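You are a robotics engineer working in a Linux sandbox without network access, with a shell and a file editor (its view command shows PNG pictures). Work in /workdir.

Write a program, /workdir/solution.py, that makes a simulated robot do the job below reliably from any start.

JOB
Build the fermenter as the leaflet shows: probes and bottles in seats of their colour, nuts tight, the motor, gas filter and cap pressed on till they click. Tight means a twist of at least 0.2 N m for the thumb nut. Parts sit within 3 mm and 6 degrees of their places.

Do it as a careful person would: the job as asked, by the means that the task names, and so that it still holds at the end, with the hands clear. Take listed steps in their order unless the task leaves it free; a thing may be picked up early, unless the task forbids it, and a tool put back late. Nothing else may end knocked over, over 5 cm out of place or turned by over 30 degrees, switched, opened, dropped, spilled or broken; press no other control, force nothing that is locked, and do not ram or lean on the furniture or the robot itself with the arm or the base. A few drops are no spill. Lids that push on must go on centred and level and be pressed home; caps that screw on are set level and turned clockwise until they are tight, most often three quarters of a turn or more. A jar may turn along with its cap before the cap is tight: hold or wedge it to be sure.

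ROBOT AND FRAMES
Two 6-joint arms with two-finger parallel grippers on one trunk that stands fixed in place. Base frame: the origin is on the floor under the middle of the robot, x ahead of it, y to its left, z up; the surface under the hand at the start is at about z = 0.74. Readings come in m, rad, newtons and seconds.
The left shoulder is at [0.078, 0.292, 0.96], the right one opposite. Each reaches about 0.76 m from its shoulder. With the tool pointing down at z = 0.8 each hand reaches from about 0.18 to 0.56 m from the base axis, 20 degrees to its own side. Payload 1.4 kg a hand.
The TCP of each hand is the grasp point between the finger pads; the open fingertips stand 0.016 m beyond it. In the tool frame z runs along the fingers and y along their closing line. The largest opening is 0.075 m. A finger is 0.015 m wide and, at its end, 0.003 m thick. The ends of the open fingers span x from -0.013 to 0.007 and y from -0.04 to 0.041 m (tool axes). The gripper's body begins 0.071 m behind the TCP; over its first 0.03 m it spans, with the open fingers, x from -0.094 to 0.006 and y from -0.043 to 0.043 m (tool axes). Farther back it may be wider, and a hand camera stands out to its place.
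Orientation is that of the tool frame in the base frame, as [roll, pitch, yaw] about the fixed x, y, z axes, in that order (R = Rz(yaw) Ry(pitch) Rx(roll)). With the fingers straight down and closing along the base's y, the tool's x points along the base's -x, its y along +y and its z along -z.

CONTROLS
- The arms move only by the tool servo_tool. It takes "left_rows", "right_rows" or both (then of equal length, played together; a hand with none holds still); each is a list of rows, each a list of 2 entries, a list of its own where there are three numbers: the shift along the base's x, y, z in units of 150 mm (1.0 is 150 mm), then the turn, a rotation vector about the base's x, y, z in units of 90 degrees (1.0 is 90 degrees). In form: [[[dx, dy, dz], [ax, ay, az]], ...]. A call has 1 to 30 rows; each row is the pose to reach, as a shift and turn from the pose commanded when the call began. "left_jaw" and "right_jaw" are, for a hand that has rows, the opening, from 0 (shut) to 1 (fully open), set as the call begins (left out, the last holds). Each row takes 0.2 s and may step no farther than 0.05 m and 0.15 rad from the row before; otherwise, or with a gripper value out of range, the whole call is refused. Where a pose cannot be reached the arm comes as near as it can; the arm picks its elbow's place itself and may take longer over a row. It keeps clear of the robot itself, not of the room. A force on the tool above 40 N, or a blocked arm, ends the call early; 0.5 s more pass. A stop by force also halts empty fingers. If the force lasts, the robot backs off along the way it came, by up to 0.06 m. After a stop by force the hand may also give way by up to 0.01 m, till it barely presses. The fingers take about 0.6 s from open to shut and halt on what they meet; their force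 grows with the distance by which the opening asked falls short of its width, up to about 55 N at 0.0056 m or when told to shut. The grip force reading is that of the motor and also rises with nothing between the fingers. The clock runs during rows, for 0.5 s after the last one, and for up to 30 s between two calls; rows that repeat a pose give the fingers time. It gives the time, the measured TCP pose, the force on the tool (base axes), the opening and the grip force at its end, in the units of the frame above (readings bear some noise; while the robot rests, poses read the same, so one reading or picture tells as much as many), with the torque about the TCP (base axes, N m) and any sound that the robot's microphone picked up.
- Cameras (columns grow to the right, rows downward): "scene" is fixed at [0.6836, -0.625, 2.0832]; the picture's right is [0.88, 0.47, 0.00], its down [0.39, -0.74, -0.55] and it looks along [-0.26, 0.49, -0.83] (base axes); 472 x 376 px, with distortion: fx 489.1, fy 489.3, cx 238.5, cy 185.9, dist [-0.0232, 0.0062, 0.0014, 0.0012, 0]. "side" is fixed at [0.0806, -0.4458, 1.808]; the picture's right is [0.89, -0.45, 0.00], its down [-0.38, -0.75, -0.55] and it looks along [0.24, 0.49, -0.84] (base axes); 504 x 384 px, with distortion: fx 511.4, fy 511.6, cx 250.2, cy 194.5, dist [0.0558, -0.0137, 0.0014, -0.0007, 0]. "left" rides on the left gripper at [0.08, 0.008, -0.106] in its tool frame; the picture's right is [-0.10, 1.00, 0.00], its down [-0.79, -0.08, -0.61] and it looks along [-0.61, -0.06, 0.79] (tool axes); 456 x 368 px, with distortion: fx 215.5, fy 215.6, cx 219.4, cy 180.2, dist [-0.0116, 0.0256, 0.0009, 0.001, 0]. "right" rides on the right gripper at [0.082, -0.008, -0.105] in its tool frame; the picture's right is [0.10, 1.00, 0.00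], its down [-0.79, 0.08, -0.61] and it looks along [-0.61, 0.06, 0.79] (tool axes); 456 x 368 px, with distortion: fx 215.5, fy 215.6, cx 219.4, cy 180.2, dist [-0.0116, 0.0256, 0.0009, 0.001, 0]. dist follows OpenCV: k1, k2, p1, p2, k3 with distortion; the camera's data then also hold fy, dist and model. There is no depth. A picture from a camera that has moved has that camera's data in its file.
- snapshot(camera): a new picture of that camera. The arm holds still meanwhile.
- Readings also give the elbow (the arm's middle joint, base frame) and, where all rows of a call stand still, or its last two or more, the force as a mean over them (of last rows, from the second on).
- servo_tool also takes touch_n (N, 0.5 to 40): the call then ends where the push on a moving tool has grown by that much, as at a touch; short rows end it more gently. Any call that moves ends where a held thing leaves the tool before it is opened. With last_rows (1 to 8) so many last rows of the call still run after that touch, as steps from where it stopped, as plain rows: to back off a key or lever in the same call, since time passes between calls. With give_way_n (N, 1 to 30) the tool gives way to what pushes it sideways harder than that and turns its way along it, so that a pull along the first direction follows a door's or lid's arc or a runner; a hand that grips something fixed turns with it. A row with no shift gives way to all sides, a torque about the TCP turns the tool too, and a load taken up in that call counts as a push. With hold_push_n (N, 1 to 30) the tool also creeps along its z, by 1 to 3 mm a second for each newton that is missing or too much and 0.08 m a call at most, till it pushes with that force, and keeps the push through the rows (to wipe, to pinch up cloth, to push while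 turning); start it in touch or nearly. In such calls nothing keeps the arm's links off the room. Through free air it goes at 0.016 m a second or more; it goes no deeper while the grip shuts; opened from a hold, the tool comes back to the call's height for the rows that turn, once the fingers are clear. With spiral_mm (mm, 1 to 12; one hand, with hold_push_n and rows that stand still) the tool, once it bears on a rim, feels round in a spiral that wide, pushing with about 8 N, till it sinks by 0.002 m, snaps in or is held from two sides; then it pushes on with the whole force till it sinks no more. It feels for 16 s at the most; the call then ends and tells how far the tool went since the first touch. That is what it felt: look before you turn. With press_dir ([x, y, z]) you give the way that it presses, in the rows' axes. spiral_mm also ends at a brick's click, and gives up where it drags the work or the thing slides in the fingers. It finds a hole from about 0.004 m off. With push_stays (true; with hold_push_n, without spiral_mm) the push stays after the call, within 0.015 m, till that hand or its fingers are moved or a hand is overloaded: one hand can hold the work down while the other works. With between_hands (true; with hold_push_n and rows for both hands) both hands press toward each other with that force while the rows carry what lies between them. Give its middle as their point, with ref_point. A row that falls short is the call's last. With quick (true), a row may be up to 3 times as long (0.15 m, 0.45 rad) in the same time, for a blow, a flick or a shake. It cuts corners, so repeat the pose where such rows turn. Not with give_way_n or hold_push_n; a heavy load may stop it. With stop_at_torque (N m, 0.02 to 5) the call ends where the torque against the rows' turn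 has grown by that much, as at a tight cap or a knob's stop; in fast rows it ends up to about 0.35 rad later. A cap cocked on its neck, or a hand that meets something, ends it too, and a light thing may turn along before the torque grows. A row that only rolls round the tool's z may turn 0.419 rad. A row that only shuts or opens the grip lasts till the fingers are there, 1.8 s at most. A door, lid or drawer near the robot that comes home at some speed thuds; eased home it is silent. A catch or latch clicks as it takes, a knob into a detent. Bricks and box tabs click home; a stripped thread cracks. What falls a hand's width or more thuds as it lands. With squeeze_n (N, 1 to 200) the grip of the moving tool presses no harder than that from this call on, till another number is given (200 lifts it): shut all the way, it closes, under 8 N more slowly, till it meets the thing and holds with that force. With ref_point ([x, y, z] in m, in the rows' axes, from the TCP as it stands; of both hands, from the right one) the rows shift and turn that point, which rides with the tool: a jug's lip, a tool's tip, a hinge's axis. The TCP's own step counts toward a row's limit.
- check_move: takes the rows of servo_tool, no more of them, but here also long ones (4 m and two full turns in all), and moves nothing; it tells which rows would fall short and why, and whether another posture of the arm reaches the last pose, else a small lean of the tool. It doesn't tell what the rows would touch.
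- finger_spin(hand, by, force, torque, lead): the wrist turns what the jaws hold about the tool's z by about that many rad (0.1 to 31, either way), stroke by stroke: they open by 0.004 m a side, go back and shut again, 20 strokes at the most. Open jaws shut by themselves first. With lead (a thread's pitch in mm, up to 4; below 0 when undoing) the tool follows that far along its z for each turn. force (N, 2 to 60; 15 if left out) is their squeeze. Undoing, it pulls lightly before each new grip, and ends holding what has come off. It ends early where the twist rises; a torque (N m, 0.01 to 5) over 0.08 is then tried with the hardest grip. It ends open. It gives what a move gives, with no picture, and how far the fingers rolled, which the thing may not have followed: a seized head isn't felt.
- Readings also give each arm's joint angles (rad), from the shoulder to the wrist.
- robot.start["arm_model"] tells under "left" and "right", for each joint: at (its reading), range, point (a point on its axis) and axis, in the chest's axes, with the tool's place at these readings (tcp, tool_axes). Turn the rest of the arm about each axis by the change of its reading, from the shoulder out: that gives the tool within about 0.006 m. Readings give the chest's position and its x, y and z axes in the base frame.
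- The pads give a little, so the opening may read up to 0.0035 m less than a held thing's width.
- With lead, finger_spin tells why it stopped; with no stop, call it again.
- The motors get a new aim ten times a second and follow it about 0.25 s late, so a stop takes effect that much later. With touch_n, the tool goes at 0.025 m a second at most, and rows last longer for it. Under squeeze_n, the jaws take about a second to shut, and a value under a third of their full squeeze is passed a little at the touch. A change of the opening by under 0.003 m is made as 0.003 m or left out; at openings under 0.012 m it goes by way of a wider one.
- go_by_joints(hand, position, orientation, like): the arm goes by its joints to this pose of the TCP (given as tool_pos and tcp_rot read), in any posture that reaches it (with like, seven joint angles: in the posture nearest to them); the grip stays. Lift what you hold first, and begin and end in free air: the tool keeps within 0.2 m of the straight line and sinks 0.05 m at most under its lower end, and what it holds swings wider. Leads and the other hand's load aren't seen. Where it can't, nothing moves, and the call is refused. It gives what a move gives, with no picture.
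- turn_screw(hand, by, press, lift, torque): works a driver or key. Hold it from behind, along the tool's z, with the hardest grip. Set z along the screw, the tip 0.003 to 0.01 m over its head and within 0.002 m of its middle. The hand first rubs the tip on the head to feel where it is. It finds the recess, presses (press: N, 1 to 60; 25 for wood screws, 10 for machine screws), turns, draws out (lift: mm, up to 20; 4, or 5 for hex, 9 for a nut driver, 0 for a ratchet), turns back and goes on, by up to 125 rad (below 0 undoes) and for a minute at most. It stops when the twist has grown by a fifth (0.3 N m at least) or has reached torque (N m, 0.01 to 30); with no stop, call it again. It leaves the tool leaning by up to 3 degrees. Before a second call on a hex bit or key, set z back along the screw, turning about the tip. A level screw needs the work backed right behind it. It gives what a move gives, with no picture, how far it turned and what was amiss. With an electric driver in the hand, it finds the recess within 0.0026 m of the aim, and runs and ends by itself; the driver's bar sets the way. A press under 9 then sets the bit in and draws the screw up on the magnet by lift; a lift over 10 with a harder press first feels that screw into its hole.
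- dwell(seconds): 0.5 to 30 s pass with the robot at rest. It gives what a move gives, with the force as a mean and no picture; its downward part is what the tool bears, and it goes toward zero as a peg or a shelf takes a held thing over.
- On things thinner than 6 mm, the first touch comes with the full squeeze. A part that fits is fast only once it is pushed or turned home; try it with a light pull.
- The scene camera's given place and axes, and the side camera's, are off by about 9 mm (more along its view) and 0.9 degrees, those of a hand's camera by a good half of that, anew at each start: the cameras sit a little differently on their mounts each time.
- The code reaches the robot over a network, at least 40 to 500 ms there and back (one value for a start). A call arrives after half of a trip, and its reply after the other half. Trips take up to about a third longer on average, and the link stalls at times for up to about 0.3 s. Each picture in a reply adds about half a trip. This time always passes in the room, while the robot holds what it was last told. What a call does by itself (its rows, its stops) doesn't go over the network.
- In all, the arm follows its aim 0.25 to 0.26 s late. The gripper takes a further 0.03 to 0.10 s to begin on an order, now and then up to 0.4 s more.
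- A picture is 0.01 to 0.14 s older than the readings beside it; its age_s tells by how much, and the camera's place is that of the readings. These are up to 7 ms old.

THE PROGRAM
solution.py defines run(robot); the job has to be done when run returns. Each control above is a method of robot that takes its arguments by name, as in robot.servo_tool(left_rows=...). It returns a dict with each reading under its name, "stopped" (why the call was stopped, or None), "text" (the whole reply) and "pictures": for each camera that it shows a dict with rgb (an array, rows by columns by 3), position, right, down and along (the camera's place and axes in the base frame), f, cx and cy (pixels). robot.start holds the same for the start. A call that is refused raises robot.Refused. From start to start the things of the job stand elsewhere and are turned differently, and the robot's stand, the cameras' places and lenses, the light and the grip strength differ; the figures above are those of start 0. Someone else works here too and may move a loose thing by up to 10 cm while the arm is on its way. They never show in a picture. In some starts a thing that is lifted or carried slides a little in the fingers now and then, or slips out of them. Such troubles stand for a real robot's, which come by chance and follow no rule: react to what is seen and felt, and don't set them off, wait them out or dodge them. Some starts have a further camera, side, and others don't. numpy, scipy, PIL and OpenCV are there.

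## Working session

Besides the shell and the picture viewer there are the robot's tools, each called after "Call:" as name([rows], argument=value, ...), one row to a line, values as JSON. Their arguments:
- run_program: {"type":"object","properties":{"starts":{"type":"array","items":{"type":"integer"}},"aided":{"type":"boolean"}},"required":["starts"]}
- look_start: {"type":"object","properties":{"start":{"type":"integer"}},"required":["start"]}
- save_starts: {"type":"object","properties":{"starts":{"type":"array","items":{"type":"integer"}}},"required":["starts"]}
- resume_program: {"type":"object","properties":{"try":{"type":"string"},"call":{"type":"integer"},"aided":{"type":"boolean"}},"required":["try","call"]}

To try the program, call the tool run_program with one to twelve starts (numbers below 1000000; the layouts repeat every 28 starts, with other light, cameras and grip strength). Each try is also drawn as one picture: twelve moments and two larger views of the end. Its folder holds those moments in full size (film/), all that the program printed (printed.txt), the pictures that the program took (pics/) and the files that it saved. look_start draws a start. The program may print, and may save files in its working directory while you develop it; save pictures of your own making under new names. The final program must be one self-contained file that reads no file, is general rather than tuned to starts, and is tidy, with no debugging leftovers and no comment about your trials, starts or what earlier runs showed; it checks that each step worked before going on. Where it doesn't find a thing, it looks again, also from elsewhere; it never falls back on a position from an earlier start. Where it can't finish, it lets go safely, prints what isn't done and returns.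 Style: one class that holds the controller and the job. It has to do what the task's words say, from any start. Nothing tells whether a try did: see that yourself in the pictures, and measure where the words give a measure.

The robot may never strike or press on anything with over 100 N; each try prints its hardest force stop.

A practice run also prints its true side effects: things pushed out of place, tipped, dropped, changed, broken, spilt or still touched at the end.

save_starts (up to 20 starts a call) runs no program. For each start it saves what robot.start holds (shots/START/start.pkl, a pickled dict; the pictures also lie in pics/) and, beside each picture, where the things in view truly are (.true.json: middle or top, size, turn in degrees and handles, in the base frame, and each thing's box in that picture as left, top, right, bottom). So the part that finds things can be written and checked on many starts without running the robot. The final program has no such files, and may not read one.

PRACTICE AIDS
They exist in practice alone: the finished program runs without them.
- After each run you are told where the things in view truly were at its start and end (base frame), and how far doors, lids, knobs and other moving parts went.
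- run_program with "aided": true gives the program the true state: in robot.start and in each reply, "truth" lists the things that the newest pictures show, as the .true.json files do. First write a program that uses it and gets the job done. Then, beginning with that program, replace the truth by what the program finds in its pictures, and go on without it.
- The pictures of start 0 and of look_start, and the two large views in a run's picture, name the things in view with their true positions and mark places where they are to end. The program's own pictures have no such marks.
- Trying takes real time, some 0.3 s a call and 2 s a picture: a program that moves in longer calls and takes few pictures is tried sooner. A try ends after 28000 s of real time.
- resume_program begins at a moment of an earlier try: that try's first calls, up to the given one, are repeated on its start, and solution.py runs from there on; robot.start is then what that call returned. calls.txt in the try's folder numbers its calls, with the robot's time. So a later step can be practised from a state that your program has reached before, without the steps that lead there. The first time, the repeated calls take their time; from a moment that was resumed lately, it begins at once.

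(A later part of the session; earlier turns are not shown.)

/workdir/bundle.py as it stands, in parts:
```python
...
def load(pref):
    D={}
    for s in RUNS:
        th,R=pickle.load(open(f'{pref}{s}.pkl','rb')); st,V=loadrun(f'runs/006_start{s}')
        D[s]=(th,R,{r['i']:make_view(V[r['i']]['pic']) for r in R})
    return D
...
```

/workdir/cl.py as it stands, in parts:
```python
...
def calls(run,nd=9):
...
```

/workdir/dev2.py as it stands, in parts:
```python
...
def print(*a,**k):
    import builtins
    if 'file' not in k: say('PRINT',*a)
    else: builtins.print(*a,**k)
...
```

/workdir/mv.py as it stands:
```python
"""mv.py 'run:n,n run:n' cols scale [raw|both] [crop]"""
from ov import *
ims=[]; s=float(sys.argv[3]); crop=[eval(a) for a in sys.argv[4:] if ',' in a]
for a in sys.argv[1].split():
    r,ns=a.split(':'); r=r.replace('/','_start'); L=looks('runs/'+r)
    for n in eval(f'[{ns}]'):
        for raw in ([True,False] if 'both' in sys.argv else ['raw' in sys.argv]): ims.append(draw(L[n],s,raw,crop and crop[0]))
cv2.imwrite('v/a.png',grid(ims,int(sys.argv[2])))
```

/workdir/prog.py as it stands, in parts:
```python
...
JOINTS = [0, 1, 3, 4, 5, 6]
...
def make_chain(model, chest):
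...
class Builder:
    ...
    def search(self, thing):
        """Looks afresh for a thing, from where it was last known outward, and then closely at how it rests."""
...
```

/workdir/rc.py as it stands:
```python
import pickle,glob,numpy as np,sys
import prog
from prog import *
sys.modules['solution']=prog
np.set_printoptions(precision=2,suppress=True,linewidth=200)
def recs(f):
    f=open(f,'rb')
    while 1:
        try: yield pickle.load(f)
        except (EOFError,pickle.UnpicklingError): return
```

```bash
cd /workdir && cat src/h_search.py
```

```text
    # ------------------------------------------------------------ finding things

    def best_view(self, arm, spots, wanted, earlier=(), low=0.98):
        """The high pose, unlike some earlier ones, that shows most of the wanted spots, and how well it shows each."""
        count, shoulder = 900, arm.chain.points[0]
        bearing, radius, height, twist, tilt = self.random.uniform((-1.3, 0.2, low, -1.7, -0.3),
                                                                   (1.3, 0.5, low + 0.08, 1.7, 0.6), (count, 5)).T
        tools = pointing(bearing + twist, tilt) @ hinge((1, 0, 0), self.random.uniform(-0.4, 0.4, count))
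        tools[:, :3, 3] = np.c_[shoulder[0] + radius * np.cos(bearing), shoulder[1] + radius * np.sin(bearing), height]
        reliefs = self.reliefs()
        tools = tools[self.awkwardness(arm, tools, FULL_OPENING, reliefs, True) < 2.5]
        shown = visibility(tools @ arm.camera.local, spots, reliefs[..., 0])
        gain = shown @ wanted
        for joints in earlier:
            gain *= np.minimum(length((self.joints_for(arm, tools) - joints) * (1, 1, 1, 1, 2, 1)), 1.5)
        return tools[gain.argmax()], shown[gain.argmax()]

    def inspect(self, thing, unlike=None):
        """Takes a close, slanting look at a thing, from another side than some earlier view."""
        middle, reliefs = apply(frame_of(thing), thing.shape.centre), self.reliefs()
        heading, tilt, roll, distance = self.random.uniform((-2.8, 0.1, -0.5, 0.05), (2.8, 0.9, 0.5, 0.22), (900, 4)).T
        tools = pose(middle) @ pointing(heading, tilt) @ hinge((1, 0, 0), roll)
        tools[:, :3, 3] -= tools[:, :3, 2] * (distance + thing.shape.reach)[:, None]
        cameras, top = tools @ self.arms[0].camera.local, np.r_[middle[:2], heights_at(reliefs[..., 3], middle)]
        sides, shown = unit(cameras[:, :3, 3] - middle), visibility(cameras, top[None], self.reliefs(thing)[..., 0])
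        costs = 25 * distance + 12 * abs(sides[:, 2] - 0.5) - 20 * shown[:, 0]
        if unlike:
            costs -= 6 * length(sides - unit(unlike.camera[:3, 3] - middle))
        costs = costs + [self.awkwardness(arm, tools, FULL_OPENING, reliefs, True) + arm.parked for arm in self.arms]
        require(np.isfinite(costs.min()), "no camera can get near it")
        side, best = np.unravel_index(costs.argmin(), costs.shape)
        self.travel(self.arms[side], tools[best], FULL_OPENING)
        return self.look(self.arms[side])

    def keep(self, view, sought=None):
        """Keeps a view for finding things, tied to the base."""
        view.open, view.anchor = open_table(view, self.scene(view, sought)), inverse(frame_of(self.base)) @ view.camera
        self.views = self.views[-19:] + [view]

    def observe_fingers(self, arm, view):
        fingers, palm = view.hand
        rates, spread = self.spread_in_view(arm, arm.tool, frame_of(arm.tool))
        spread += doubt(0.2, 3)
        fit = fit_shape(view, fingers, frame_of(arm.tool), spread, [(palm, frame_of(arm.tool))])
        if fit.support > 0.5:
            self.correct(rates, spread, fit)
            view.camera, view.tool = frame_of(arm.camera), inverse(arm.camera.local)

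    def calibrate(self, arm):
        """Learns an arm's errors from views of its own fingers and of the base."""
        spots, earlier = np.mgrid[-0.1:0.11:0.04, -0.14:0.15:0.04, 0.05:0.06].reshape(3, -1).T, []
        for _ in range(14):
            middle = frame_of(self.base)[:3, 3] if self.base.known else (0.38, self.random.uniform(0, 0.2), TABLE_Z)
            self.travel(arm, self.best_view(arm, middle + spots, np.ones(len(spots)), earlier)[0], FULL_OPENING)
            view = self.look(arm)
            self.observe_fingers(arm, view)
            if not self.base.known:
                self.keep(view)
                if self.locate(self.base):
                    self.observe(arm, view, self.base)
                self.base.known, self.views = self.base.seen, []
            if self.base.seen:
                self.observe(arm, view, self.trunk)
                self.keep(view)
                earlier.append(arm.joints)
            if len(earlier) == 4:
                return
        raise RuntimeError("the base is not to be seen")

    def weigh(self, thing, parent, frame, spread):
        """Fits a thing near a pose to the kept views. Returns a sighting, scored by how well they bear it out."""
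        given, trust, evidence, count = spread, 0, 0, 0
        for view in sorted(self.views, key=lambda view: remoteness(view, thing.shape, frame)):
            if remoteness(view, thing.shape, frame) > 0.5 or count == (4 if thing.part else 8):
                break
            to_thing = adjoint(inverse(frame))
            unsure = spread + (doubt(1.2, 4) if self.base.known else to_thing @ view.spread @ to_thing.T)
            fit = fit_shape(view, thing.shape, frame, unsure, self.scene(view, thing))
            trust, evidence = trust + fit.support * fit.evidence, evidence + fit.evidence
            count += fit.evidence > 0
            if fit.support > 0.4:
                gain = spread @ inverse(np.eye(6) + fit.information @ unsure)
                frame = frame @ pose(*(gain @ fit.pull).reshape(2, 3))
                spread = spread - 0.8 * gain @ fit.information @ spread
            if count == 2 and trust < 0.1 * evidence:
                break
        return Record(score=trust / (evidence + 4), trust=trust, parent=parent, frame=frame, spread=given)

    def candidates(self, thing):
        """Poses at which a thing may be, with the node that each rests on and how unsure it is."""
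        part = thing.part
        if part and thing.parent and (part.parent == "base" or self.named(part.parent).placed):
            home = self.home_berth(thing)
            yield home.parent, frame_of(home), doubt((2, 2, 4), (40, 40, 0), pose(thing.shape.centre))
        if part and part.hangs and self.rack.known:
            for berth in self.rack_berths(thing):
                yield self.rack, frame_of(berth), doubt((1, 1, 0.3), (15, 15, 0), pose(UP * part.hangs))
        taken, reach = self.reliefs(self.trunk)[..., 0] > TABLE_Z + MM, (5, 5, 0.2) if part else (15, 25, 0)
        if thing is self.leaflet:
            taken[:map_cells(apply(frame_of(self.base), self.base.shape.high))[0]] = True
        for attitude in [np.eye(4)] + (part.lies if part else []):
            lying, sway = abs(attitude[2, 2]) < 0.9, 1.3 / thing.shape.reach
            headings = np.arange(-24, 25, 3) if not part else np.arange(0, 360, 6 if lying or part.keyed else 360)
            turn = (0, sway, max(60, 5 * sway)) if lying else (0, 0, 60 * (len(headings) > 1))
            spread = doubt(reach, turn, inverse(attitude))
            for frame in likely_places(self.views, thing.shape, attitude, headings * DEG, taken, 5):
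                yield self.base if self.base.known else None, frame, spread

    def tumbles(self, thing, frame):
        """The ways in which a thing can rest on a level surface at about a pose, as candidates."""
        middle = apply(frame, thing.shape.centre)
        spot = pose((*middle[:2], LEVELS[LEVELS < max(middle[2] - 4 * MM, TABLE_Z + MM)].max()))
        for attitude in [np.eye(4)] + thing.part.lies:
            lying = abs(attitude[2, 2]) < 0.9
            spread = doubt((3, 3, 0.3), (0, 60 * lying, 200 * lying), inverse(attitude))
            for heading in range(0, 360, 30 if lying else 360):
                yield self.base, spot @ hinge(UP, heading * DEG) @ attitude, spread

    def first_sighting(self, thing):
        best = Record(score=0)
        for candidate in self.candidates(thing):
            best = max(best, self.weigh(thing, *candidate), key=lambda sighting: sighting.score)
            if best.score > 0.6 and thing is not self.leaflet:
                break
        return best

    def stray_sighting(self, thing, extent):
        """The best sighting of a thing that may have fallen any way up onto anything. Besides meeting edges
        where it should, it has to explain as many edges and pixels as any other good one does."""
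        shape, frame, views = thing.shape, frame_of(thing), self.views[-7:]
        for view in views:
            expect(view, self.scene(view))
        strays = stray_poses(views, shape, [np.eye(4)] + thing.part.lies, self.reliefs()[..., 0],
                             apply(frame, shape.centre), extent, self.random)
        if thing.part.reversible:
            strays = strays @ hinge((1, 0, 0), np.pi * (strays[:, 2, 2] < 0), shape.centre)
        spread = doubt(2, 2 / shape.reach, pose(shape.centre))
        candidates = [(self.base, stray, spread) for stray in strays] + list(self.candidates(thing))
        for place in [frame, *strays[:1]]:
            candidates += self.tumbles(thing, place)
        sightings = [self.weigh(thing, *candidate) for candidate in candidates]
        for sighting, decoy in itertools.product(sightings, thing.decoys):
            sighting.score *= length(apply(sighting.frame, shape.centre) - decoy) > 35 * MM or sighting.score > 0.55
        best = max(sightings, key=lambda sighting: sighting.score)
        good = [sighting for sighting in sightings if sighting.score > max(0.7 * best.score, 0.3)]
        covers = [np.sum([cover(view, shape, sighting.frame) for view in views], 0) for sighting in good]
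        for sighting, (gain, area) in zip(good, covers):
            sighting.score *= np.clip(gain / max(np.max(covers, 0)[0], 0.15 * area, 1), 0, 1) ** 2
            sighting.score *= (sighting.trust / max(other.trust for other in good)) ** 0.4
            sighting.score *= 1.05 if sighting.spread is spread else 1.15
        return max(good, key=lambda sighting: sighting.score, default=best)

    def locate(self, thing, extent=0.12, enough=0.42):
        """Looks for a thing in the kept views; for one that was lost, mainly within an extent of its last place."""
        for view in self.views:
            view.camera = frame_of(self.base) @ view.anchor
        best = self.stray_sighting(thing, extent) if thing.part and thing.parent else self.first_sighting(thing)
        thing.score, thing.hunch = best.score, best.frame[:3, 3] if best.score > 0.2 else None
        if best.score > enough:
            self.attach(thing, best.parent, inverse(frame_of(best.parent)) @ best.frame,
                        best.spread * (4 if thing is self.base else 1))
            thing.known, thing.play = True, best.spread if thing.part else None
            for view in self.views:
                view.open = np.minimum(view.open, open_table(view, [(thing.shape, best.frame)]))
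        return thing.known

    def locate_all(self):
        for name in SEARCH_ORDER:
            for thing in self.things:
                if thing.name == name and not thing.known:
                    self.locate(thing)

    def survey(self, sought, middle, extent, sharpness, limit):
        """Looks over the table from ever new places, around a point first, until some things are found."""
        (x0, y0), (x1, y1) = WORK_AREA
        spots = np.mgrid[x0:x1:0.025, y0:y1:0.025, TABLE_Z + 0.012:1].reshape(3, -1).T
        wanted = 1 / (1 + length((spots - middle)[:, :2] / extent) ** sharpness)
        for view in self.views:
            wanted *= 1 - 0.6 * visibility(view.camera[None], spots, self.reliefs()[..., 0])[0]
        next_try = 0.45 * wanted.sum()
        for count in range(limit):
            wanted *= heights_at(self.reliefs()[..., 3], spots) < spots[:, 2] + 5 * MM
            low = 0.89 if count > 10 and count % 2 else 0.98
            offers = [(arm, *self.best_view(arm, spots, wanted, low=low)) for arm in self.arms if not arm.held]
            arm, tool, shown = max(offers, key=lambda offer: offer[2] @ wanted / (1 + offer[0].parked))
            self.travel(arm, tool, FULL_OPENING)
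            self.keep(self.look(arm))
            wanted *= 1 - 0.7 * shown
            if len(self.views) > 1 and (wanted.sum() < next_try or count % 5 == 4):
                self.locate_all()
                if all(thing.known for thing in sought):
                    return
                for thing in sought:
                    if not thing.known and thing.hunch is not None:
                        wanted[length(spots - thing.hunch).argsort()[:4]] += 0.1 * wanted.sum()
                next_try = 0.55 * wanted.sum()

    def search(self, thing):
        """Looks afresh for a thing, from where it was last known outward, and then closely at how it rests."""
        self.views, lost_at = [], thing.local if thing.parent else np.eye(4)
        self.survey([thing], (frame_of(self.base) @ lost_at)[:3, 3], 0.09 if thing.parent else 1.0, 3.5, 30)
        if not thing.known:
            thing.decoys = []
            raise RuntimeError("it is nowhere to be seen")
        self.views, view = self.views[-1:], None
        with contextlib.suppress(RuntimeError):
            for _ in range(2):
                view = self.inspect(thing, view)
                self.keep(view, thing)
        self.lose(thing)
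        if not (view and self.locate(thing, 15 * MM, np.clip(0.86 - thing.score, 0.33, 0.42))):
            thing.decoys.append(apply(frame_of(thing), thing.shape.centre))
            thing.local = lost_at
            raise RuntimeError("what looked like it is something else")
```

```bash
cd /workdir && cat > t8.py <<'E'
from rc import *
R=list(recs('runs/026_start108/calls.pkl'))
print(type(R[0]), len(R[0]), R[0] if not isinstance(R[0],dict) else R[0].keys())
E
python t8.py | cut -c1-900 | head -8; sed -n 60,162p src/b_math.py
```

```text
<class 'tuple'> 4 (1, 'go_by_joints', {'hand': 'right', 'position': [0.24372118730875478, -0.4853423928881958, 1.0171787176593297], 'orientation': [-3.133285418316415, 0.0034265348404203255, 3.1290046508117646], 'like': [-0.6826602441460254, 0.08452600706980509, 0.0, 1.588895151242539, 1.4602908116607516, 1.5751185672353039, -0.6701106344551726]}, {'stopped': None, 'time_s': 1.1, 'left_tool_pos': [0.2608, 0.0746, 1.0195], 'left_tcp_rot': [-3.133, -0.002, 3.128], 'left_ft_force': [0.0, 0.2, 0.3], 'left_moment': [-0.02, -0.02, 0.01], 'left_opening': 0.075, 'left_finger_force': 0.0, 'left_joint angles': [0.742, 0.244, 0.0, 1.395, 1.499, 1.562, 0.728], 'left_elbow': [0.1221, 0.2431, 1.216], 'right_tool_pos': [0.2433, -0.485, 1.0162], 'right_tcp_rot': [-3.136, 0.0, 3.129], 'right_ft_force': [-0.1, 0.8, 0.5], 'right_moment': [0.0, -0.02, 0.0], 'right_opening': 0.075, 'right_finger_force': 0.0,
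    """Carries a small move (shift, turn) from a frame's own axes to those it is given in."""
    turn = frame[:3, :3]
    return np.block([[turn, skew(frame[:3, 3]) @ turn], [np.zeros((3, 3)), turn]])


def swing(axis, start, end):
    """The angle about an axis from one direction to another."""
    return np.arctan2(np.cross(start, end) @ axis, (start * end).sum(-1) - (start @ axis) * (end @ axis))


def frame_of(node):
    """The pose in the base frame of a node, which has a parent node and a local pose."""
    return np.eye(4) if node is None else frame_of(node.parent) @ node.local


def doubt(shift, turn, frame=None):
    """The covariance of a pose that is unsure by so many mm and mrad about a frame within it."""
    spread = np.diag(np.r_[np.ones(3) * shift, np.ones(3) * turn] * 1e-3)
    if frame is not None:
        spread = adjoint(frame) @ spread
    return spread @ spread.T


# ---------------------------------------------------------------- arm geometry

JOINTS = [0, 1, 3, 4, 5, 6]
SHOULDER, ELBOW, WRIST = 1, 2, [3, 4, 5]
STIFFNESS = np.array([80.0, 80.0, 80.0, 10.0, 10.0, 10.0])
FRICTION_LAG = np.array([0.004, 0.0, 0.002, 0.014, 0.015, 0.013])
LAG_PER_LEVER = np.array([0.0, 0.05, 0.048, 0.0, 0.0, 0.0])
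DROOP_PER_LEVER = np.array([0.0, 0.005, 0.012, 0.0, 0.0, 0.0])
BACKLASH = np.array([0.0016, 0.0, 0.0, 0.0006, 0.0014, 0.001])
SAG_PER_LEVER = np.array([0.0, -0.028, 0.004, -0.082, -0.138, 0.0])
LEAST_BEND = 0.3
HAND_MIDDLE = (-0.044, 0.0, -0.12)


def make_chain(model, chest):
    points = np.array(model["point"])[JOINTS] + chest
    axes = unit(np.array(model["axis"])[JOINTS])
    at, (low, high) = np.array(model["at"])[JOINTS], np.array(model["range"])[JOINTS].T
    tool = pose(np.add(model["tcp"], chest), Rotation.from_matrix(np.transpose(model["tool_axes"])).as_matrix())
    wrist = points[5] + axes[5] * ((points[4] - points[5]) @ axes[5])
    bend = swing(axes[1], points[2] - points[1], points[3] - points[2])
    low[ELBOW] = at[ELBOW] - bend + LEAST_BEND
    return Record(points=points, axes=axes, at=at, low=low + 0.01, high=high - 0.01, tool=tool, wrist=wrist, bend=bend)


def link_moves(chain, joints):
    turns = (hinge(chain.axes[k], joints[..., k] - chain.at[k], chain.points[k]) for k in range(6))
    return list(itertools.accumulate(turns, np.matmul))


def forward(chain, joints):
    return link_moves(chain, joints)[-1] @ chain.tool


def joint_rates(chain, joints, point):
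    """For each joint, how a turn of it shifts a point of the tool and turns the tool."""
    moves = link_moves(chain, joints)
    spot = apply(moves[-1] @ chain.tool, point)
    axes = np.stack([move[..., :3, :3] @ axis for move, axis in zip(moves, chain.axes)], -2)
    levers = np.stack([spot - apply(move, centre) for move, centre in zip(moves, chain.points)], -2)
    return np.concatenate([np.cross(axes, levers), axes], -1)


def backward(chain, tools):
    """The joint angles for tool poses. Out of reach, the elbow comes out at its limit."""
    def solve(tools):
        points, axes = chain.points, chain.axes
        move = tools @ inverse(chain.tool)
        waist = swing(axes[0], chain.wrist - points[0], apply(move, chain.wrist) - points[0])
        move = hinge(axes[0], -waist, points[0]) @ move
        pitch = swing(axes[1], axes[5], move[..., :3, :3] @ axes[5])
        reach = apply(move, chain.wrist) + apply(hinge(axes[1], pitch), points[3] - chain.wrist) - points[1]
        move = hinge(axes[1], -pitch) @ move
        lean = swing(axes[4], axes[5], move[..., :3, :3] @ axes[5])
        roll = swing(axes[5], axes[4], (hinge(axes[4], -lean) @ move)[..., :3, :3] @ axes[4])
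        upper, fore = length(points[2] - points[1]), length(points[3] - points[2])
        cosine = (length(reach) ** 2 - upper ** 2 - fore ** 2) / (2 * upper * fore)
        bend = np.arccos(np.clip(cosine, -1, np.cos(LEAST_BEND)))
        lift = swing(axes[1], points[2] - points[1], reach)
        lift = lift - np.arctan2(fore * np.sin(bend), upper + fore * np.cos(bend))
        bend = bend - chain.bend
        return wrap(chain.at + np.stack([waist, lift, bend, pitch - lift - bend, lean, roll], -1))

    rough = solve(tools)
    return rough + np.clip(rough - solve(forward(chain, rough)), -0.01, 0.01)


def joint_room(chain, joints):
    return np.minimum(joints - chain.low, chain.high - joints).min(-1)


def even_rows(chain, path, stride):
    """The joint angles, after the first of a path, that step the tool by at most a stride."""
    rows = []
    for start, end in zip(path, path[1:]):
        tools = forward(chain, np.linspace(start, end, 9))
        steps = inverse(tools[:-1]) @ tools[1:]
        longest = max(length(steps[:, :3, 3]).max(), length(rotation_vector(steps)).max() / 3)
        rows.extend(np.linspace(start, end, int(8 * longest / stride) + 2)[1:])
    return np.array(rows)
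```

```bash
cd /workdir && cat > cj.py <<'E'
"""cj.py 026/108 from to hand: joint readings per call"""
from rc import *
a=sys.argv; h={'l':'left','r':'right'}[a[4]]
for n,name,k,r in recs('runs/%s/calls.pkl'%a[1].replace('/','_start')):
    if int(a[2])<=n<=int(a[3]) and h+'_joint angles' in r:
        print(n,name[:5],len(k.get(h+'_rows',[])),np.array(r[h+'_joint angles'])[JOINTS],np.array(r[h+'_tool_pos'])*1e3,r[h+'_ft_force'],r[h+'_moment'],[x[:90] for x in r if ' ' in x and 'joint angles' not in x and 'chest' not in x])
E
python cj.py 026/108 274 309 r; python - <<'E'
from rc import *
s=pickle.load(open('/workdir/shots/24/start.pkl','rb')); c=make_chain(s['arm_model']['right'],s['chest position']); print(c.low,c.high)
E
```

```text
274 servo 0 [-1.03  0.05  1.53  1.26  1.56 -0.02] [ 218.2 -564.  1038.7] [-0.1, 0.5, -0.2] [0.0, 0.0, 0.02] ["left joints allow a turn about the tool's z of"]
275 servo 28 [0.22 1.15 0.85 0.87 2.26 1.54] [ 630.5 -248.3  799.6] [1.5, 0.5, -0.9] [0.01, 0.04, -0.03] ["right joints allow a turn about the tool's z of"]
277 servo 15 [0.22 1.36 0.54 1.13 2.33 1.85] [ 630.7 -256.8  770.4] [-1.7, -2.4, -1.1] [0.06, 0.25, 0.16] ["right joints allow a turn about the tool's z of"]
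278 servo 5 [0.22 1.36 0.55 1.11 2.33 1.84] [ 631.6 -256.1  767.5] [1.1, 0.8, 2.6] [0.02, 0.02, 0.04] ['left_mean force', 'right_mean force', "right joints allow a turn about the tool's z of"]
279 servo 4 [0.22 1.36 0.56 1.09 2.33 1.83] [ 635.3 -257.1  766.9] [0.4, 0.2, -0.1] [-0.03, 0.03, 0.05] ['left_mean force', 'right_mean force', "right joints allow a turn about the tool's z of"]
280 servo 8 [0.22 1.2  0.69 0.97 2.34 1.81] [ 654.5 -255.6  825.8] [-3.3, -0.6, 0.3] [-0.01, -0.04, 0.0] ["right joints allow a turn about the tool's z of"]
282 servo 22 [0.23 1.05 0.64 1.05 2.13 0.1 ] [ 608.2 -256.7  902.9] [-2.5, -1.1, -0.1] [0.0, -0.04, -0.06] ["right joints allow a turn about the tool's z of"]
283 servo 21 [ 0.25  1.17  0.85  0.84  1.94 -1.3 ] [ 627.6 -260.1  804.6] [-1.2, -0.3, -0.5] [0.0, -0.03, -0.04] ["right joints allow a turn about the tool's z of"]
285 servo 4 [ 0.25  1.17  0.85  0.83  1.94 -1.3 ] [ 627.5 -260.3  804.4] [0.1, 0.0, 0.4] [0.0, -0.03, -0.02] ['left_mean force', 'right_mean force', "right joints allow a turn about the tool's z of"]
286 servo 8 [ 0.24  1.14  0.65  1.02  1.94 -1.31] [ 639.7 -260.   872.9] [-5.3, -1.7, -0.9] [0.02, 0.01, 0.0] ["right joints allow a turn about the tool's z of"]
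288 servo 11 [ 0.24  1.14  0.9   0.79  1.91 -1.37] [ 629.5 -258.3  805.2] [-0.7, -0.1, -0.5] [-0.02, -0.01, -0.01] ["right joints allow a turn about the tool's z of"]
290 servo 15 [ 0.29  1.4   0.54  1.06  2.17 -1.02] [ 605.9 -265.5  778.6] [-1.8, -0.6, -1.0] [0.03, 0.04, 0.0] ["right joints allow a turn about the tool's z of"]
292 servo 3 [ 0.29  1.4   0.55  1.02  2.17 -1.02] [ 612.9 -264.1  777.5] [3.8, 0.9, -1.1] [0.03, -0.02, 0.03] ["right joints allow a turn about the tool's z of"]
293 servo 3 [ 0.29  1.4   0.56  0.98  2.17 -1.02] [ 617.1 -263.1  774.4] [-0.3, -0.3, -0.7] [0.02, -0.04, -0.03] ["right joints allow a turn about the tool's z of"]
294 servo 3 [ 0.29  1.4   0.55  0.96  2.17 -1.02] [ 623.9 -262.   778.2] [-4.5, -1.4, 0.4] [0.03, -0.04, -0.03] ["right joints allow a turn about the tool's z of"]
295 servo 3 [ 0.29  1.4   0.56  0.92  2.17 -1.02] [ 629.9 -260.5  778. ] [-1.5, -0.6, -0.1] [0.02, -0.06, 0.01] ["right joints allow a turn about the tool's z of"]
296 servo 3 [ 0.29  1.4   0.56  0.87  2.17 -1.02] [ 638.3 -257.5  779.6] [2.5, 0.6, -1.1] [0.0, -0.04, -0.02] ["right joints allow a turn about the tool's z of"]
297 servo 3 [ 0.29  1.4   0.54  0.87  2.17 -1.02] [ 641.8 -256.3  783.9] [-0.8, 0.2, -0.3] [0.0, 0.01, 0.02] ["right joints allow a turn about the tool's z of"]
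298 servo 3 [ 0.29  1.4   0.54  0.89  2.17 -1.02] [ 638.  -257.3  783.3] [3.4, 0.9, -0.3] [-0.03, 0.05, -0.01] ["right joints allow a turn about the tool's z of"]
299 servo 19 [ 0.28  1.44  0.51  0.94  2.07 -1.36] [ 641.5 -255.   763.9] [-0.8, -0.1, 0.0] [-0.05, 0.01, 0.03] ["right joints allow a turn about the tool's z of"]
300 servo 3 [ 0.29  1.44  0.55  0.91  2.11 -1.36] [ 640.5 -254.2  762.6] [3.2, 3.1, 4.6] [0.02, 0.1, -0.05] ['left_mean force', 'right_mean force', "right joints allow a turn about the tool's z of"]
301 servo 4 [ 0.29  1.44  0.56  0.88  2.15 -1.36] [ 643.5 -256.1  764.6] [3.7, 0.4, 0.3] [-0.04, 0.0, 0.04] ["right joints allow a turn about the tool's z of"]
302 servo 8 [ 0.29  1.44  0.56  0.88  2.15 -1.36] [ 643.6 -255.5  764.3] [1.3, -0.3, -0.5] [-0.03, -0.03, -0.03] ['left_mean force', 'right_mean force', "right joints allow a turn about the tool's z of"]
303 servo 6 [ 0.29  1.38  0.56  0.94  2.15 -1.36] [ 640.9 -255.9  790.1] [1.0, 0.2, -0.8] [-0.03, -0.02, 0.0] ["right joints allow a turn about the tool's z of"]
305 go_by 0 [ 0.29  1.38  0.57  0.94  2.15 -1.36] [ 640.8 -256.2  790. ] [4.4, 0.7, -1.0] [0.01, 0.0, -0.02] []
306 servo 17 [ 0.55  0.51  1.44  0.28  2.12 -0.74] [ 576.3 -113.2 1009.9] [3.5, 2.5, 0.1] [-0.04, 0.03, -0.03] ["right joints allow a turn about the tool's z of"]
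307 servo 17 [ 0.85  0.26  2.62 -1.14  2.02  0.06] [391.1 -27.3 913.2] [-0.3, 0.6, -1.4] [-0.02, 0.0, 0.01] ["right joints allow a turn about the tool's z of"]
309 servo 19 [ 0.86  0.6   2.52 -1.56  1.98 -0.2 ] [414.1  -2.5 892.7] [-2.5, -2.0, 4.2] [-0.46, 0.29, 0.02] ["right joints allow a turn about the tool's z of", 'stops so far', 'stopped in row 13 (right hand)']
[-2.57 -1.53  0.55 -1.53  0.04 -2.05] [3.01 2.05 3.04 1.53 3.1  2.05]
```

```bash
cd /workdir && python mv.py "026/107:105,106" 2 1.6 both; grep "look" runs/026_start107/log.txt | grep "p10[3-6] " | cut -c1-200; grep -n '"stirrer"' -A4 src/e_parts.py | head -12; cat src/c_paints.py
```

```text
[504 p103 1240s c127] look r 
[506 p104 1245s c128] look r base:0.73/14/0.7 rack:0.82/141/0.2 blue p:0.68/32/0.1 conden:0.56/18/0.3
[508 p105 1253s c132] look r base:0.63/50/0.7 rack:0.85/164/0.3 stirre:0.33/64/0.4 yellow:0.71/28/0.1 green :0.68/25/0.2 black :0.61/25/0.1 blue p:0.68/18/0.2 motor:0.65/86/0.7 conden:0.61/16/0.1 vial
[510 p106 1259s c132] look r rack:0.59/71/0.5 stirre:0.40/64/0.6 black :0.54/29/0.2 blue p:0.62/39/1.1 motor:0.79/19/0.3 conden:0.65/53/0.2 acid b:0.78/39/1.3
[510 p106 1259s c146] PRINT stirrer: what looked like it is something else
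129:    "stirrer": make_shape([stack((8.2, 8.6, "steel"), (3, 96.5, "steel"), (13.6, 112.4, "steel"), (17.9, 134, "steel"),
130-                                 (5.7, 144, "gold"))]),
131-    "yellow probe": make_shape([stack((2.4, 90.5, "steel"), (8.8, 120, "yellow"))]),
132-    "blue probe": make_shape([stack((4.9, 100.5, "steel"), (8.8, 131.6, "blue"), (4.7, 140, "gold"))]),
133-    "black tube": make_shape([stack((3, 108.4, "steel"), (8.8, 131.5, "black"), (2.6, 142, "steel"))]),
--
197:    step("stirrer", "head", (0, 0, BOSS_TOP - 112.4), [(0, BOSS_TOP), (96.5, BOSS_TOP)], 129, 36, weight=0.8,
198-         hangs=112.4, lies=[4], aim=0.4),
199-    probe_step("yellow probe", "yellow", 90.5, 115, 4),
200-    probe_step("green tube", "green", 106.4, 132, 2.3, foot=17),
201-    probe_step("black tube", "black", 108.4, 128, 3),
--


# ---------------------------------------------------------------- paints

# Colours are (log brightness, red against green, blue against yellow), in pictures scaled so that
# the table shows TABLE_RGB. For each paint: its colour facing up, facing sideways, and the spread.
TABLE_RGB = np.array([0.33, 0.42, 0.53], np.float32)
PAINTS = {
    "unknown": ((-0.7, -0.07, 0.1), (-0.7, -0.07, 0.1), (0.7, 0.15, 0.25)),
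    "void": ((-1.0, -0.1, 0.2), (-1.0, -0.1, 0.2), (0.7, 0.15, 0.25)),
    "table": ((-0.8, -0.19, 0.33), (-0.8, -0.19, 0.33), (0.3, 0.05, 0.08)),
    "paper": ((-0.5, -0.06, 0.06), (-0.6, -0.06, 0.06), (0.35, 0.05, 0.09)),
    "white": ((-0.37, -0.06, 0.06), (-0.64, -0.07, 0.09), (0.28, 0.05, 0.08)),
    "glass": ((-0.25, -0.1, 0.11), (-0.58, -0.12, 0.14), (0.22, 0.05, 0.08)),
    "steel": ((-0.6, -0.08, 0.1), (-0.9, -0.09, 0.13), (0.38, 0.05, 0.09)),
    "black": ((-1.54, -0.07, 0.1), (-1.8, -0.06, 0.08), (0.3, 0.07, 0.11)),
    "robot": ((-1.45, -0.07, 0.1), (-1.7, -0.07, 0.1), (0.35, 0.07, 0.1)),
    "hole": ((-1.6, -0.13, 0.2), (-1.6, -0.13, 0.2), (0.5, 0.12, 0.2)),
    "red": ((-1.0, 0.85, -0.52), (-1.5, 0.81, -0.46), (0.35, 0.22, 0.18)),
    "maroon": ((-1.9, 0.6, -0.35), (-2.0, 0.6, -0.35), (0.5, 0.45, 0.3)),
    "orange": ((-0.82, 0.71, -0.8), (-1.2, 0.65, -0.69), (0.3, 0.14, 0.18)),
    "yellow": ((-0.76, 0.17, -0.92), (-0.97, 0.17, -0.88), (0.3, 0.09, 0.2)),
    "gold": ((-0.95, 0.2, -0.79), (-1.45, 0.12, -0.65), (0.42, 0.11, 0.22)),
    "beige": ((-0.6, 0.02, -0.2), (-0.95, 0.0, -0.15), (0.35, 0.06, 0.11)),
    "green": ((-1.2, -0.75, -0.11), (-1.38, -0.7, -0.12), (0.3, 0.17, 0.13)),
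    "blue": ((-1.06, -0.32, 0.89), (-1.35, -0.28, 0.81), (0.3, 0.1, 0.16)),
}
PAINT = {name: number for number, name in enumerate(PAINTS)}
PAINT_TOP, PAINT_SIDE, PAINT_SPREAD = np.array(list(PAINTS.values()), np.float32).transpose(1, 0, 2)
```

View /workdir/v/a.png

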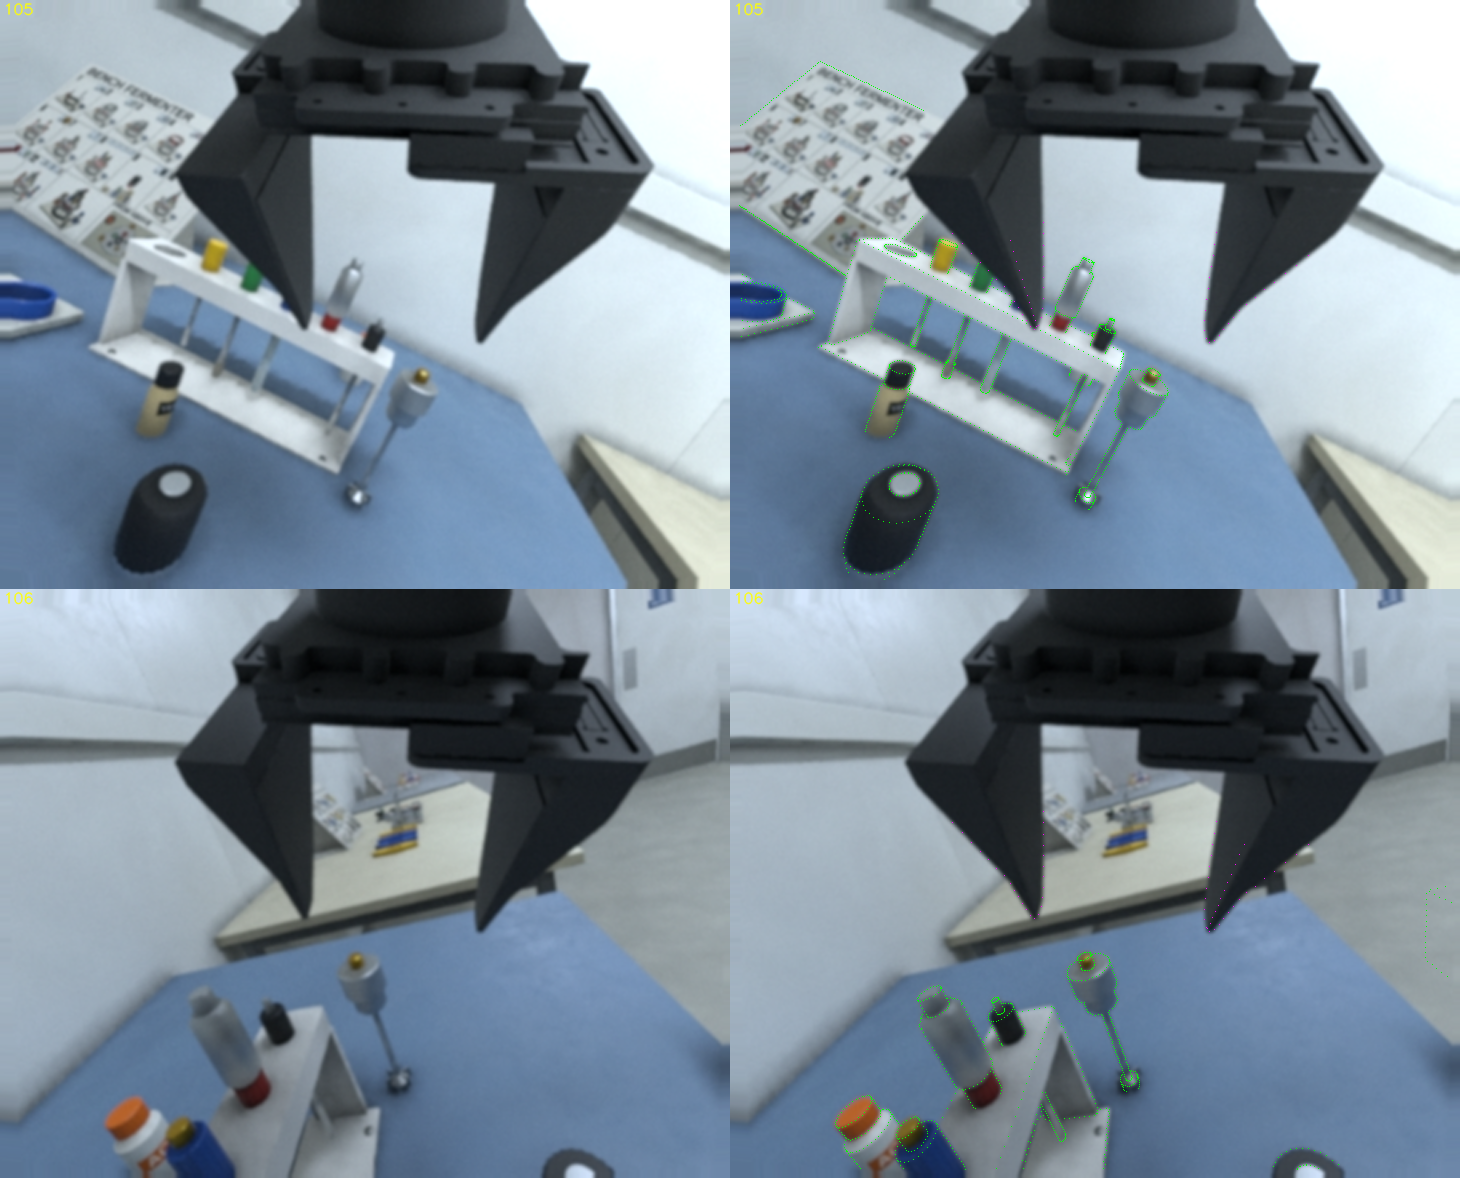

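```bash
cd /workdir && sed -n 171,345p src/d_vision.py
```

```text
def project(view, points):
    return points[..., :2] / np.maximum(points[..., 2:], 1e-3) * view.focal + view.centre


def pixel_rays(view, pixels):
    return np.c_[(pixels - view.centre) / view.focal, np.ones(len(pixels))]


def in_picture(view, pixels, margin=0):
    return ((pixels >= margin) & (pixels <= view.size - 1 - margin)).all(-1)


def sample(image, pixels):
    """Image values at a two-dimensional array of pixel places."""
    return cv2.remap(image, pixels.astype(np.float32), None, cv2.INTER_LINEAR, borderMode=cv2.BORDER_REPLICATE)


def camera_pose(picture):
    axes = np.transpose([picture[key] for key in ("right", "down", "along")])
    return pose(picture["position"], Rotation.from_matrix(axes).as_matrix())


def make_view(picture):
    """An undistorted picture with its colours as (log brightness, red, blue) against the table's."""
    focal = np.array([picture["f"], picture.get("fy", picture["f"])])
    centre = np.array([picture["cx"], picture["cy"]])
    matrix = np.array([[focal[0], 0, centre[0]], [0, focal[1], centre[1]], [0, 0, 1]])
    rgb = np.asarray(picture["rgb"], np.float32)
    size = rgb.shape[1::-1]
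    maps = cv2.initUndistortRectifyMap(matrix, np.array(picture.get("dist", np.zeros(5)), float), None, matrix,
                                       size, cv2.CV_32FC1)
    rgb = cv2.GaussianBlur(cv2.remap(rgb, *maps, cv2.INTER_CUBIC, borderMode=cv2.BORDER_REPLICATE), (0, 0), 0.55)
    view = Record(focal=focal, centre=centre, matrix=matrix, size=np.array(size), camera=camera_pose(picture))
    pixels = np.mgrid[2:size[0]:4, 2:size[1]:4].reshape(2, -1).T
    logs = np.log(rgb[pixels[:, 1], pixels[:, 0]].clip(0) + 4)
    blueness = logs[:, 2] - logs[:, 0]
    usable = (abs(logs[:, 1] - logs[:, 0] - 0.53 * blueness) < 0.12) & (logs[:, 1] > 3.5) & (blueness < 0.85)
    usable &= (pixel_rays(view, pixels) @ view.camera[2, :3] < 0) | (usable.sum() < 50)
    if usable.sum() > 20:
        logs = logs[usable & (abs(blueness - np.percentile(blueness[usable], 93) + 0.04) < 0.08)]
    table = np.exp(np.median(logs, 0)) - 4
    view.rgb = (rgb * TABLE_RGB / table).clip(0).astype(np.float32)
    red, green, blue = cv2.split(view.rgb)
    grey = (red + green + blue) / 3 + 0.04
    view.colour = cv2.merge([np.log(grey), (red - green) / grey, (blue - (red + green) / 2) / grey])
    return view


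def remoteness(view, shape, frame):
    """How far off a shape is, with allowance for its size; infinite outside the picture."""
    x, y, z = middle = apply(inverse(view.camera) @ frame, shape.centre)
    return length(middle) - 2 * shape.reach if max(abs(x), 1.2 * abs(y)) < z + 1.5 * shape.reach else np.inf


def likeness(colour, mean, spread):
    return 1 / (1 + np.square(np.square((colour - mean) / spread).sum(-1) / 9))


def visible_edges(view, shape, frame, others):
    """The edge samples of a shape that show in a view, with the colours expected on their two
    sides and the rates at which a small move of the shape shifts them across the picture."""
    scene = [(shape, frame)] + others
    relative = inverse(view.camera) @ frame
    points, steps = shape_edges(shape, inverse(relative)[:3, 3])
    seen = apply(relative, points)
    pixels = project(view, seen)
    keep = np.flatnonzero(in_picture(view, pixels, 5) & (seen[:, 2] > 0.03))
    keep = keep[cast(scene, view.camera, pixel_rays(view, pixels[keep]))[0] > seen[keep, 2] - 0.7 * MM]
    along = (project(view, apply(relative, points[keep] + 0.01 * steps[keep])) - pixels[keep]) * 100
    across = unit(along[:, ::-1] * (1, -1))
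    beside = pixel_rays(view, np.vstack([pixels[keep] - 0.8 * across, pixels[keep] + 0.8 * across]))
    depth, paint, normal, owner = (np.stack(np.split(both, 2)) for both in cast(scene, view.camera, beside))
    good = (paint[0] != paint[1]) | (abs(normal[0, :, 2] - normal[1, :, 2]) > 0.6)
    good &= (depth.min(0) > seen[keep, 2] - 12 * MM) & (np.choose(depth.argmin(0), owner) == 0)
    good &= (paint != PAINT["void"]).all(0)
    keep, across, paint = keep[good], across[good], paint[:, good]
    colours = PAINT_SIDE[paint] + (PAINT_TOP[paint] - PAINT_SIDE[paint]) * normal[:, good, 2:]
    spreads = PAINT_SPREAD[paint]
    contrast = length((colours[1] - colours[0]) / np.hypot(*spreads))
    scaled = across * view.focal / seen[keep, 2:]
    gradient = np.c_[scaled, -(scaled * seen[keep, :2]).sum(1) / seen[keep, 2]] @ relative[:3, :3]
    return Record(pixels=pixels[keep], across=across, colours=colours, spreads=spreads,
                  weight=np.minimum(length(along[good]) / 4, 1) * np.clip(contrast / 2.5, 0.3, 1),
                  rates=np.c_[gradient, np.cross(points[keep], gradient)])


def find_edges(view, edges, reach):
    """For each edge sample, the offsets and merits of the three likeliest edges within reach."""
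    offsets = np.arange(-reach - 2, reach + 2.1, 0.5)
    spots = edges.pixels[:, None] + offsets[:, None] * edges.across[:, None]
    aside = edges.across[:, None, ::-1] * (0.7, -0.7)
    rgb = sample(view.rgb, spots + aside) + sample(view.rgb, spots - aside)
    colour = sample(view.colour, spots)
    brightest = colour[:, 2 * reach - 2:2 * reach + 11, 0].max(1)
    shade = min(np.median(brightest - edges.colours[..., 0].max(0)), 0)
    rise = rgb[:, 2:] - rgb[:, :-2]
    slope = np.sqrt(np.square(rise @ (0.3, 0.59, 0.11)) + 0.15 * np.square(rise).sum(-1))
    slope = slope[:, :-2] + 2 * slope[:, 1:-1] + slope[:, 2:]
    before, here, after = slope[:, 1:-3], slope[:, 2:-2], slope[:, 3:-1]
    peak = (here > before) & (here >= after)
    place = offsets[4:-4] + 0.25 * peak * (after - before) / np.maximum(2 * here - before - after, 1e-9)
    means, spreads = edges.colours[:, :, None] + (0.7 * shade, 0, 0), edges.spreads[:, :, None]
    step = means[1] - means[0]
    axis = step / np.square(spreads).sum(0)
    contrast = ((colour[:, 7:-1] - colour[:, 1:-7]) * axis).sum(-1) / ((step * axis).sum(-1) + 1e-6)
    match = 0.15 + likeness(colour[:, :-8], means[0], spreads[0])
    match *= 0.15 + likeness(colour[:, 8:], means[1], spreads[1])
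    sharp = here / (rgb[:, 4:-4].mean(-1) + 0.3)
    merit = peak * np.clip(contrast * 2, 0, 1) * np.minimum(match, 1) * np.clip((sharp - 0.04) / 0.12, 0, 1)
    best = np.argsort(-merit * np.exp(-0.5 * (offsets[4:-4] / reach) ** 2), 1)[:, :3]
    return np.take_along_axis(place, best, 1), np.take_along_axis(merit, best, 1)


def likeliest_move(edges, offsets, merits, spread):
    """The move of a shape, out of a shrinking cloud of random ones, that meets the most edges."""
    random = np.random.default_rng(0)
    some = random.permutation(len(offsets))[:200]
    rates, offsets, merits = edges.rates[some], offsets[some].T, (merits * edges.weight[:, None])[some].T
    values, vectors = np.linalg.eigh(spread)
    root = vectors * np.sqrt(values.clip(0))
    best, cloud = np.zeros((1, 6)), np.eye(6)
    for count in (600, 250, 250, 150, 150, 150):
        draws = np.vstack([np.zeros(6), best[0], random.multivariate_normal(best.mean(0), cloud, count)])
        shifts = draws @ (rates @ root).T
        tolerance = 0.8 + 0.4 * shifts.std(0).mean()
        scores = (merits / (1 + ((offsets - shifts[:, None]) / tolerance) ** 2)).max(1).sum(1)
        best = draws[np.argsort(0.004 * np.square(draws).sum(1) - scores / edges.weight[some].sum())[:15]]
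        cloud = 1.3 * np.cov(best.T) + 0.05 * cloud
    return root @ best[0]


def fit_shape(view, shape, frame, spread, others):
    """Fits a shape, whose pose is unsure by a covariance, to a view. Gives what the view says about
    the move (information, pull), how much edge should show (evidence) and the share that does."""
    move, unsure = np.zeros(6), spread
    for _ in range(4):
        edges = visible_edges(view, shape, frame @ pose(move[:3], move[3:]), others)
        if edges.weight.sum() < 3:
            return Record(move=move, evidence=0.0, support=0.0)
        rates, rows = edges.rates, np.arange(len(edges.rates))
        blur = np.sqrt(np.percentile((rates @ unsure * rates).sum(1), 90))
        offsets, merits = find_edges(view, edges, int(np.clip(2.5 * blur + 2, 3, 32)))
        step = likeliest_move(edges, offsets, merits, unsure) if blur > 1.5 else np.zeros(6)
        for tolerance in np.array([1.8, 1.2, 0.9, 0.9]) * max(1, blur / 5):
            chances = merits * np.exp(-0.5 * ((offsets - (rates @ step)[:, None]) / tolerance) ** 2)
            trust = chances.max(1) * edges.weight
            weighted = rates.T * trust / (0.6 * tolerance) ** 2
            information, pull = weighted @ rates, weighted @ (offsets[rows, chances.argmax(1)] + rates @ move)
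            step = np.linalg.solve(np.eye(6) + spread @ information, spread @ pull) - move
        move, unsure = move + step, unsure * 0.12
        if blur < 5 and abs(rates @ step).max() < 2:
            break
    return Record(move=move, information=information, pull=pull, evidence=edges.weight.sum(),
                  support=trust.sum() / edges.weight.sum(), shift=np.sqrt(np.mean((rates @ move) ** 2)))


def likely_places(views, shape, attitude, headings, taken, count):
    """The poses on the table, off the taken map cells, at which a shape's paints best match some views."""
    middle = np.array(MAP_SIZE) // 2
    cells, heights, paints = top_view(shape, pose((*(middle * CELL + MAP_CORNER), TABLE_Z)) @ attitude)
    covered = np.zeros(MAP_SIZE, np.uint8)
    covered[tuple(cells.T)] = 1
    around = np.argwhere(cv2.dilate(covered, np.ones((13, 13))) > cv2.dilate(covered, np.ones((7, 7))))
    keys = paints * 1000 + (heights / max(6 * MM, np.ptp(heights) / 5)).astype(int)
    groups = sorted((keys == key for key in np.unique(keys)), key=np.sum)[-6:]
    layers = [(cells[group], np.median(heights[group]), paints[group][0], group.sum() ** 0.3)
              for group in groups if group.sum() > 12]
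    layers.append((around, TABLE_Z, PAINT["table"], 0.4 * sum(layer[3] for layer in layers)))
    (x0, y0), (x1, y1) = WORK_AREA
    grid = np.moveaxis(np.mgrid[x0:x1:PLAN_CELL, y0:y1:PLAN_CELL], 0, -1)
    free, (rows, columns) = ~heights_at(taken, grid), grid.shape[:2]
    width = int(3 * length(cells - middle).max() * CELL / PLAN_CELL) + 3
    scores = np.zeros((len(headings), rows, columns), np.float32)
    for spots, height, paint, weight in layers:
```

```bash
cd /workdir && cat > su.py <<'E'
import glob,re,numpy as np,collections
S=collections.defaultdict(list); F=collections.defaultdict(list)
for f in glob.glob('runs/02[2-6]_*/log.txt'):
    for l in open(f):
        if '==== ASSEMBLE' in l: break
        m=re.search(r'locate (.*) (True|False) (.*)err(.*)',l)
        if m:
            c=re.findall(r'([\d.]+)\([\d.]+\)@(-?\d+),(-?\d+),t(\d+)',m[3])
            if not c: continue
            if m[2]=='True':
                S[m[1]].append(float(c[0][0]))
                for x in c[1:]:
                    if np.hypot(int(x[1])-int(c[0][1]),int(x[2])-int(c[0][2]))>40: F[m[1]].append(float(x[0])); break
for k,v in S.items(): print(f'{k:14}',len(v),np.percentile(v,[0,10,50,90]).round(2),'false',np.percentile(F[k] or [0],[50,90,100]).round(2))
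E
python su.py
```

```text
base           26 [0.6  0.64 0.68 0.74] false [0. 0. 0.]
rack           26 [0.66 0.68 0.74 0.78] false [0.28 0.28 0.28]
leaflet        26 [0.8  0.82 0.88 0.94] false [0.59 0.68 0.71]
condenser      26 [0.44 0.48 0.53 0.59] false [0.22 0.24 0.28]
yellow probe   26 [0.57 0.62 0.74 0.77] false [0.22 0.23 0.23]
green tube     26 [0.45 0.58 0.64 0.68] false [0.21 0.23 0.23]
blue probe     26 [0.42 0.54 0.61 0.66] false [0.25 0.28 0.28]
black tube     26 [0.44 0.5  0.55 0.62] false [0.24 0.29 0.34]
ring           26 [0.52 0.63 0.74 0.79] false [0.08 0.08 0.08]
head           26 [0.66 0.68 0.78 0.83] false [0. 0. 0.]
vessel         26 [0.71 0.76 0.81 0.84] false [0. 0. 0.]
cage           26 [0.58 0.64 0.72 0.77] false [0.2  0.21 0.21]
acid bottle    26 [0.48 0.64 0.76 0.8 ] false [0.04 0.05 0.05]
alkali bottle  26 [0.45 0.64 0.75 0.84] false [0.2  0.26 0.28]
motor          26 [0.53 0.68 0.74 0.78] false [0.2  0.21 0.21]
stirrer        24 [0.42 0.45 0.54 0.63] false [0.13 0.21 0.28]
vial           26 [0.65 0.68 0.74 0.8 ] false [0. 0. 0.]
cap            26 [0.52 0.68 0.77 0.82] false [0. 0. 0.]
nut            77 [0.43 0.52 0.65 0.75] false [0.58 0.6  0.6 ]
filter         26 [0.43 0.44 0.52 0.69] false [0. 0. 0.]
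```

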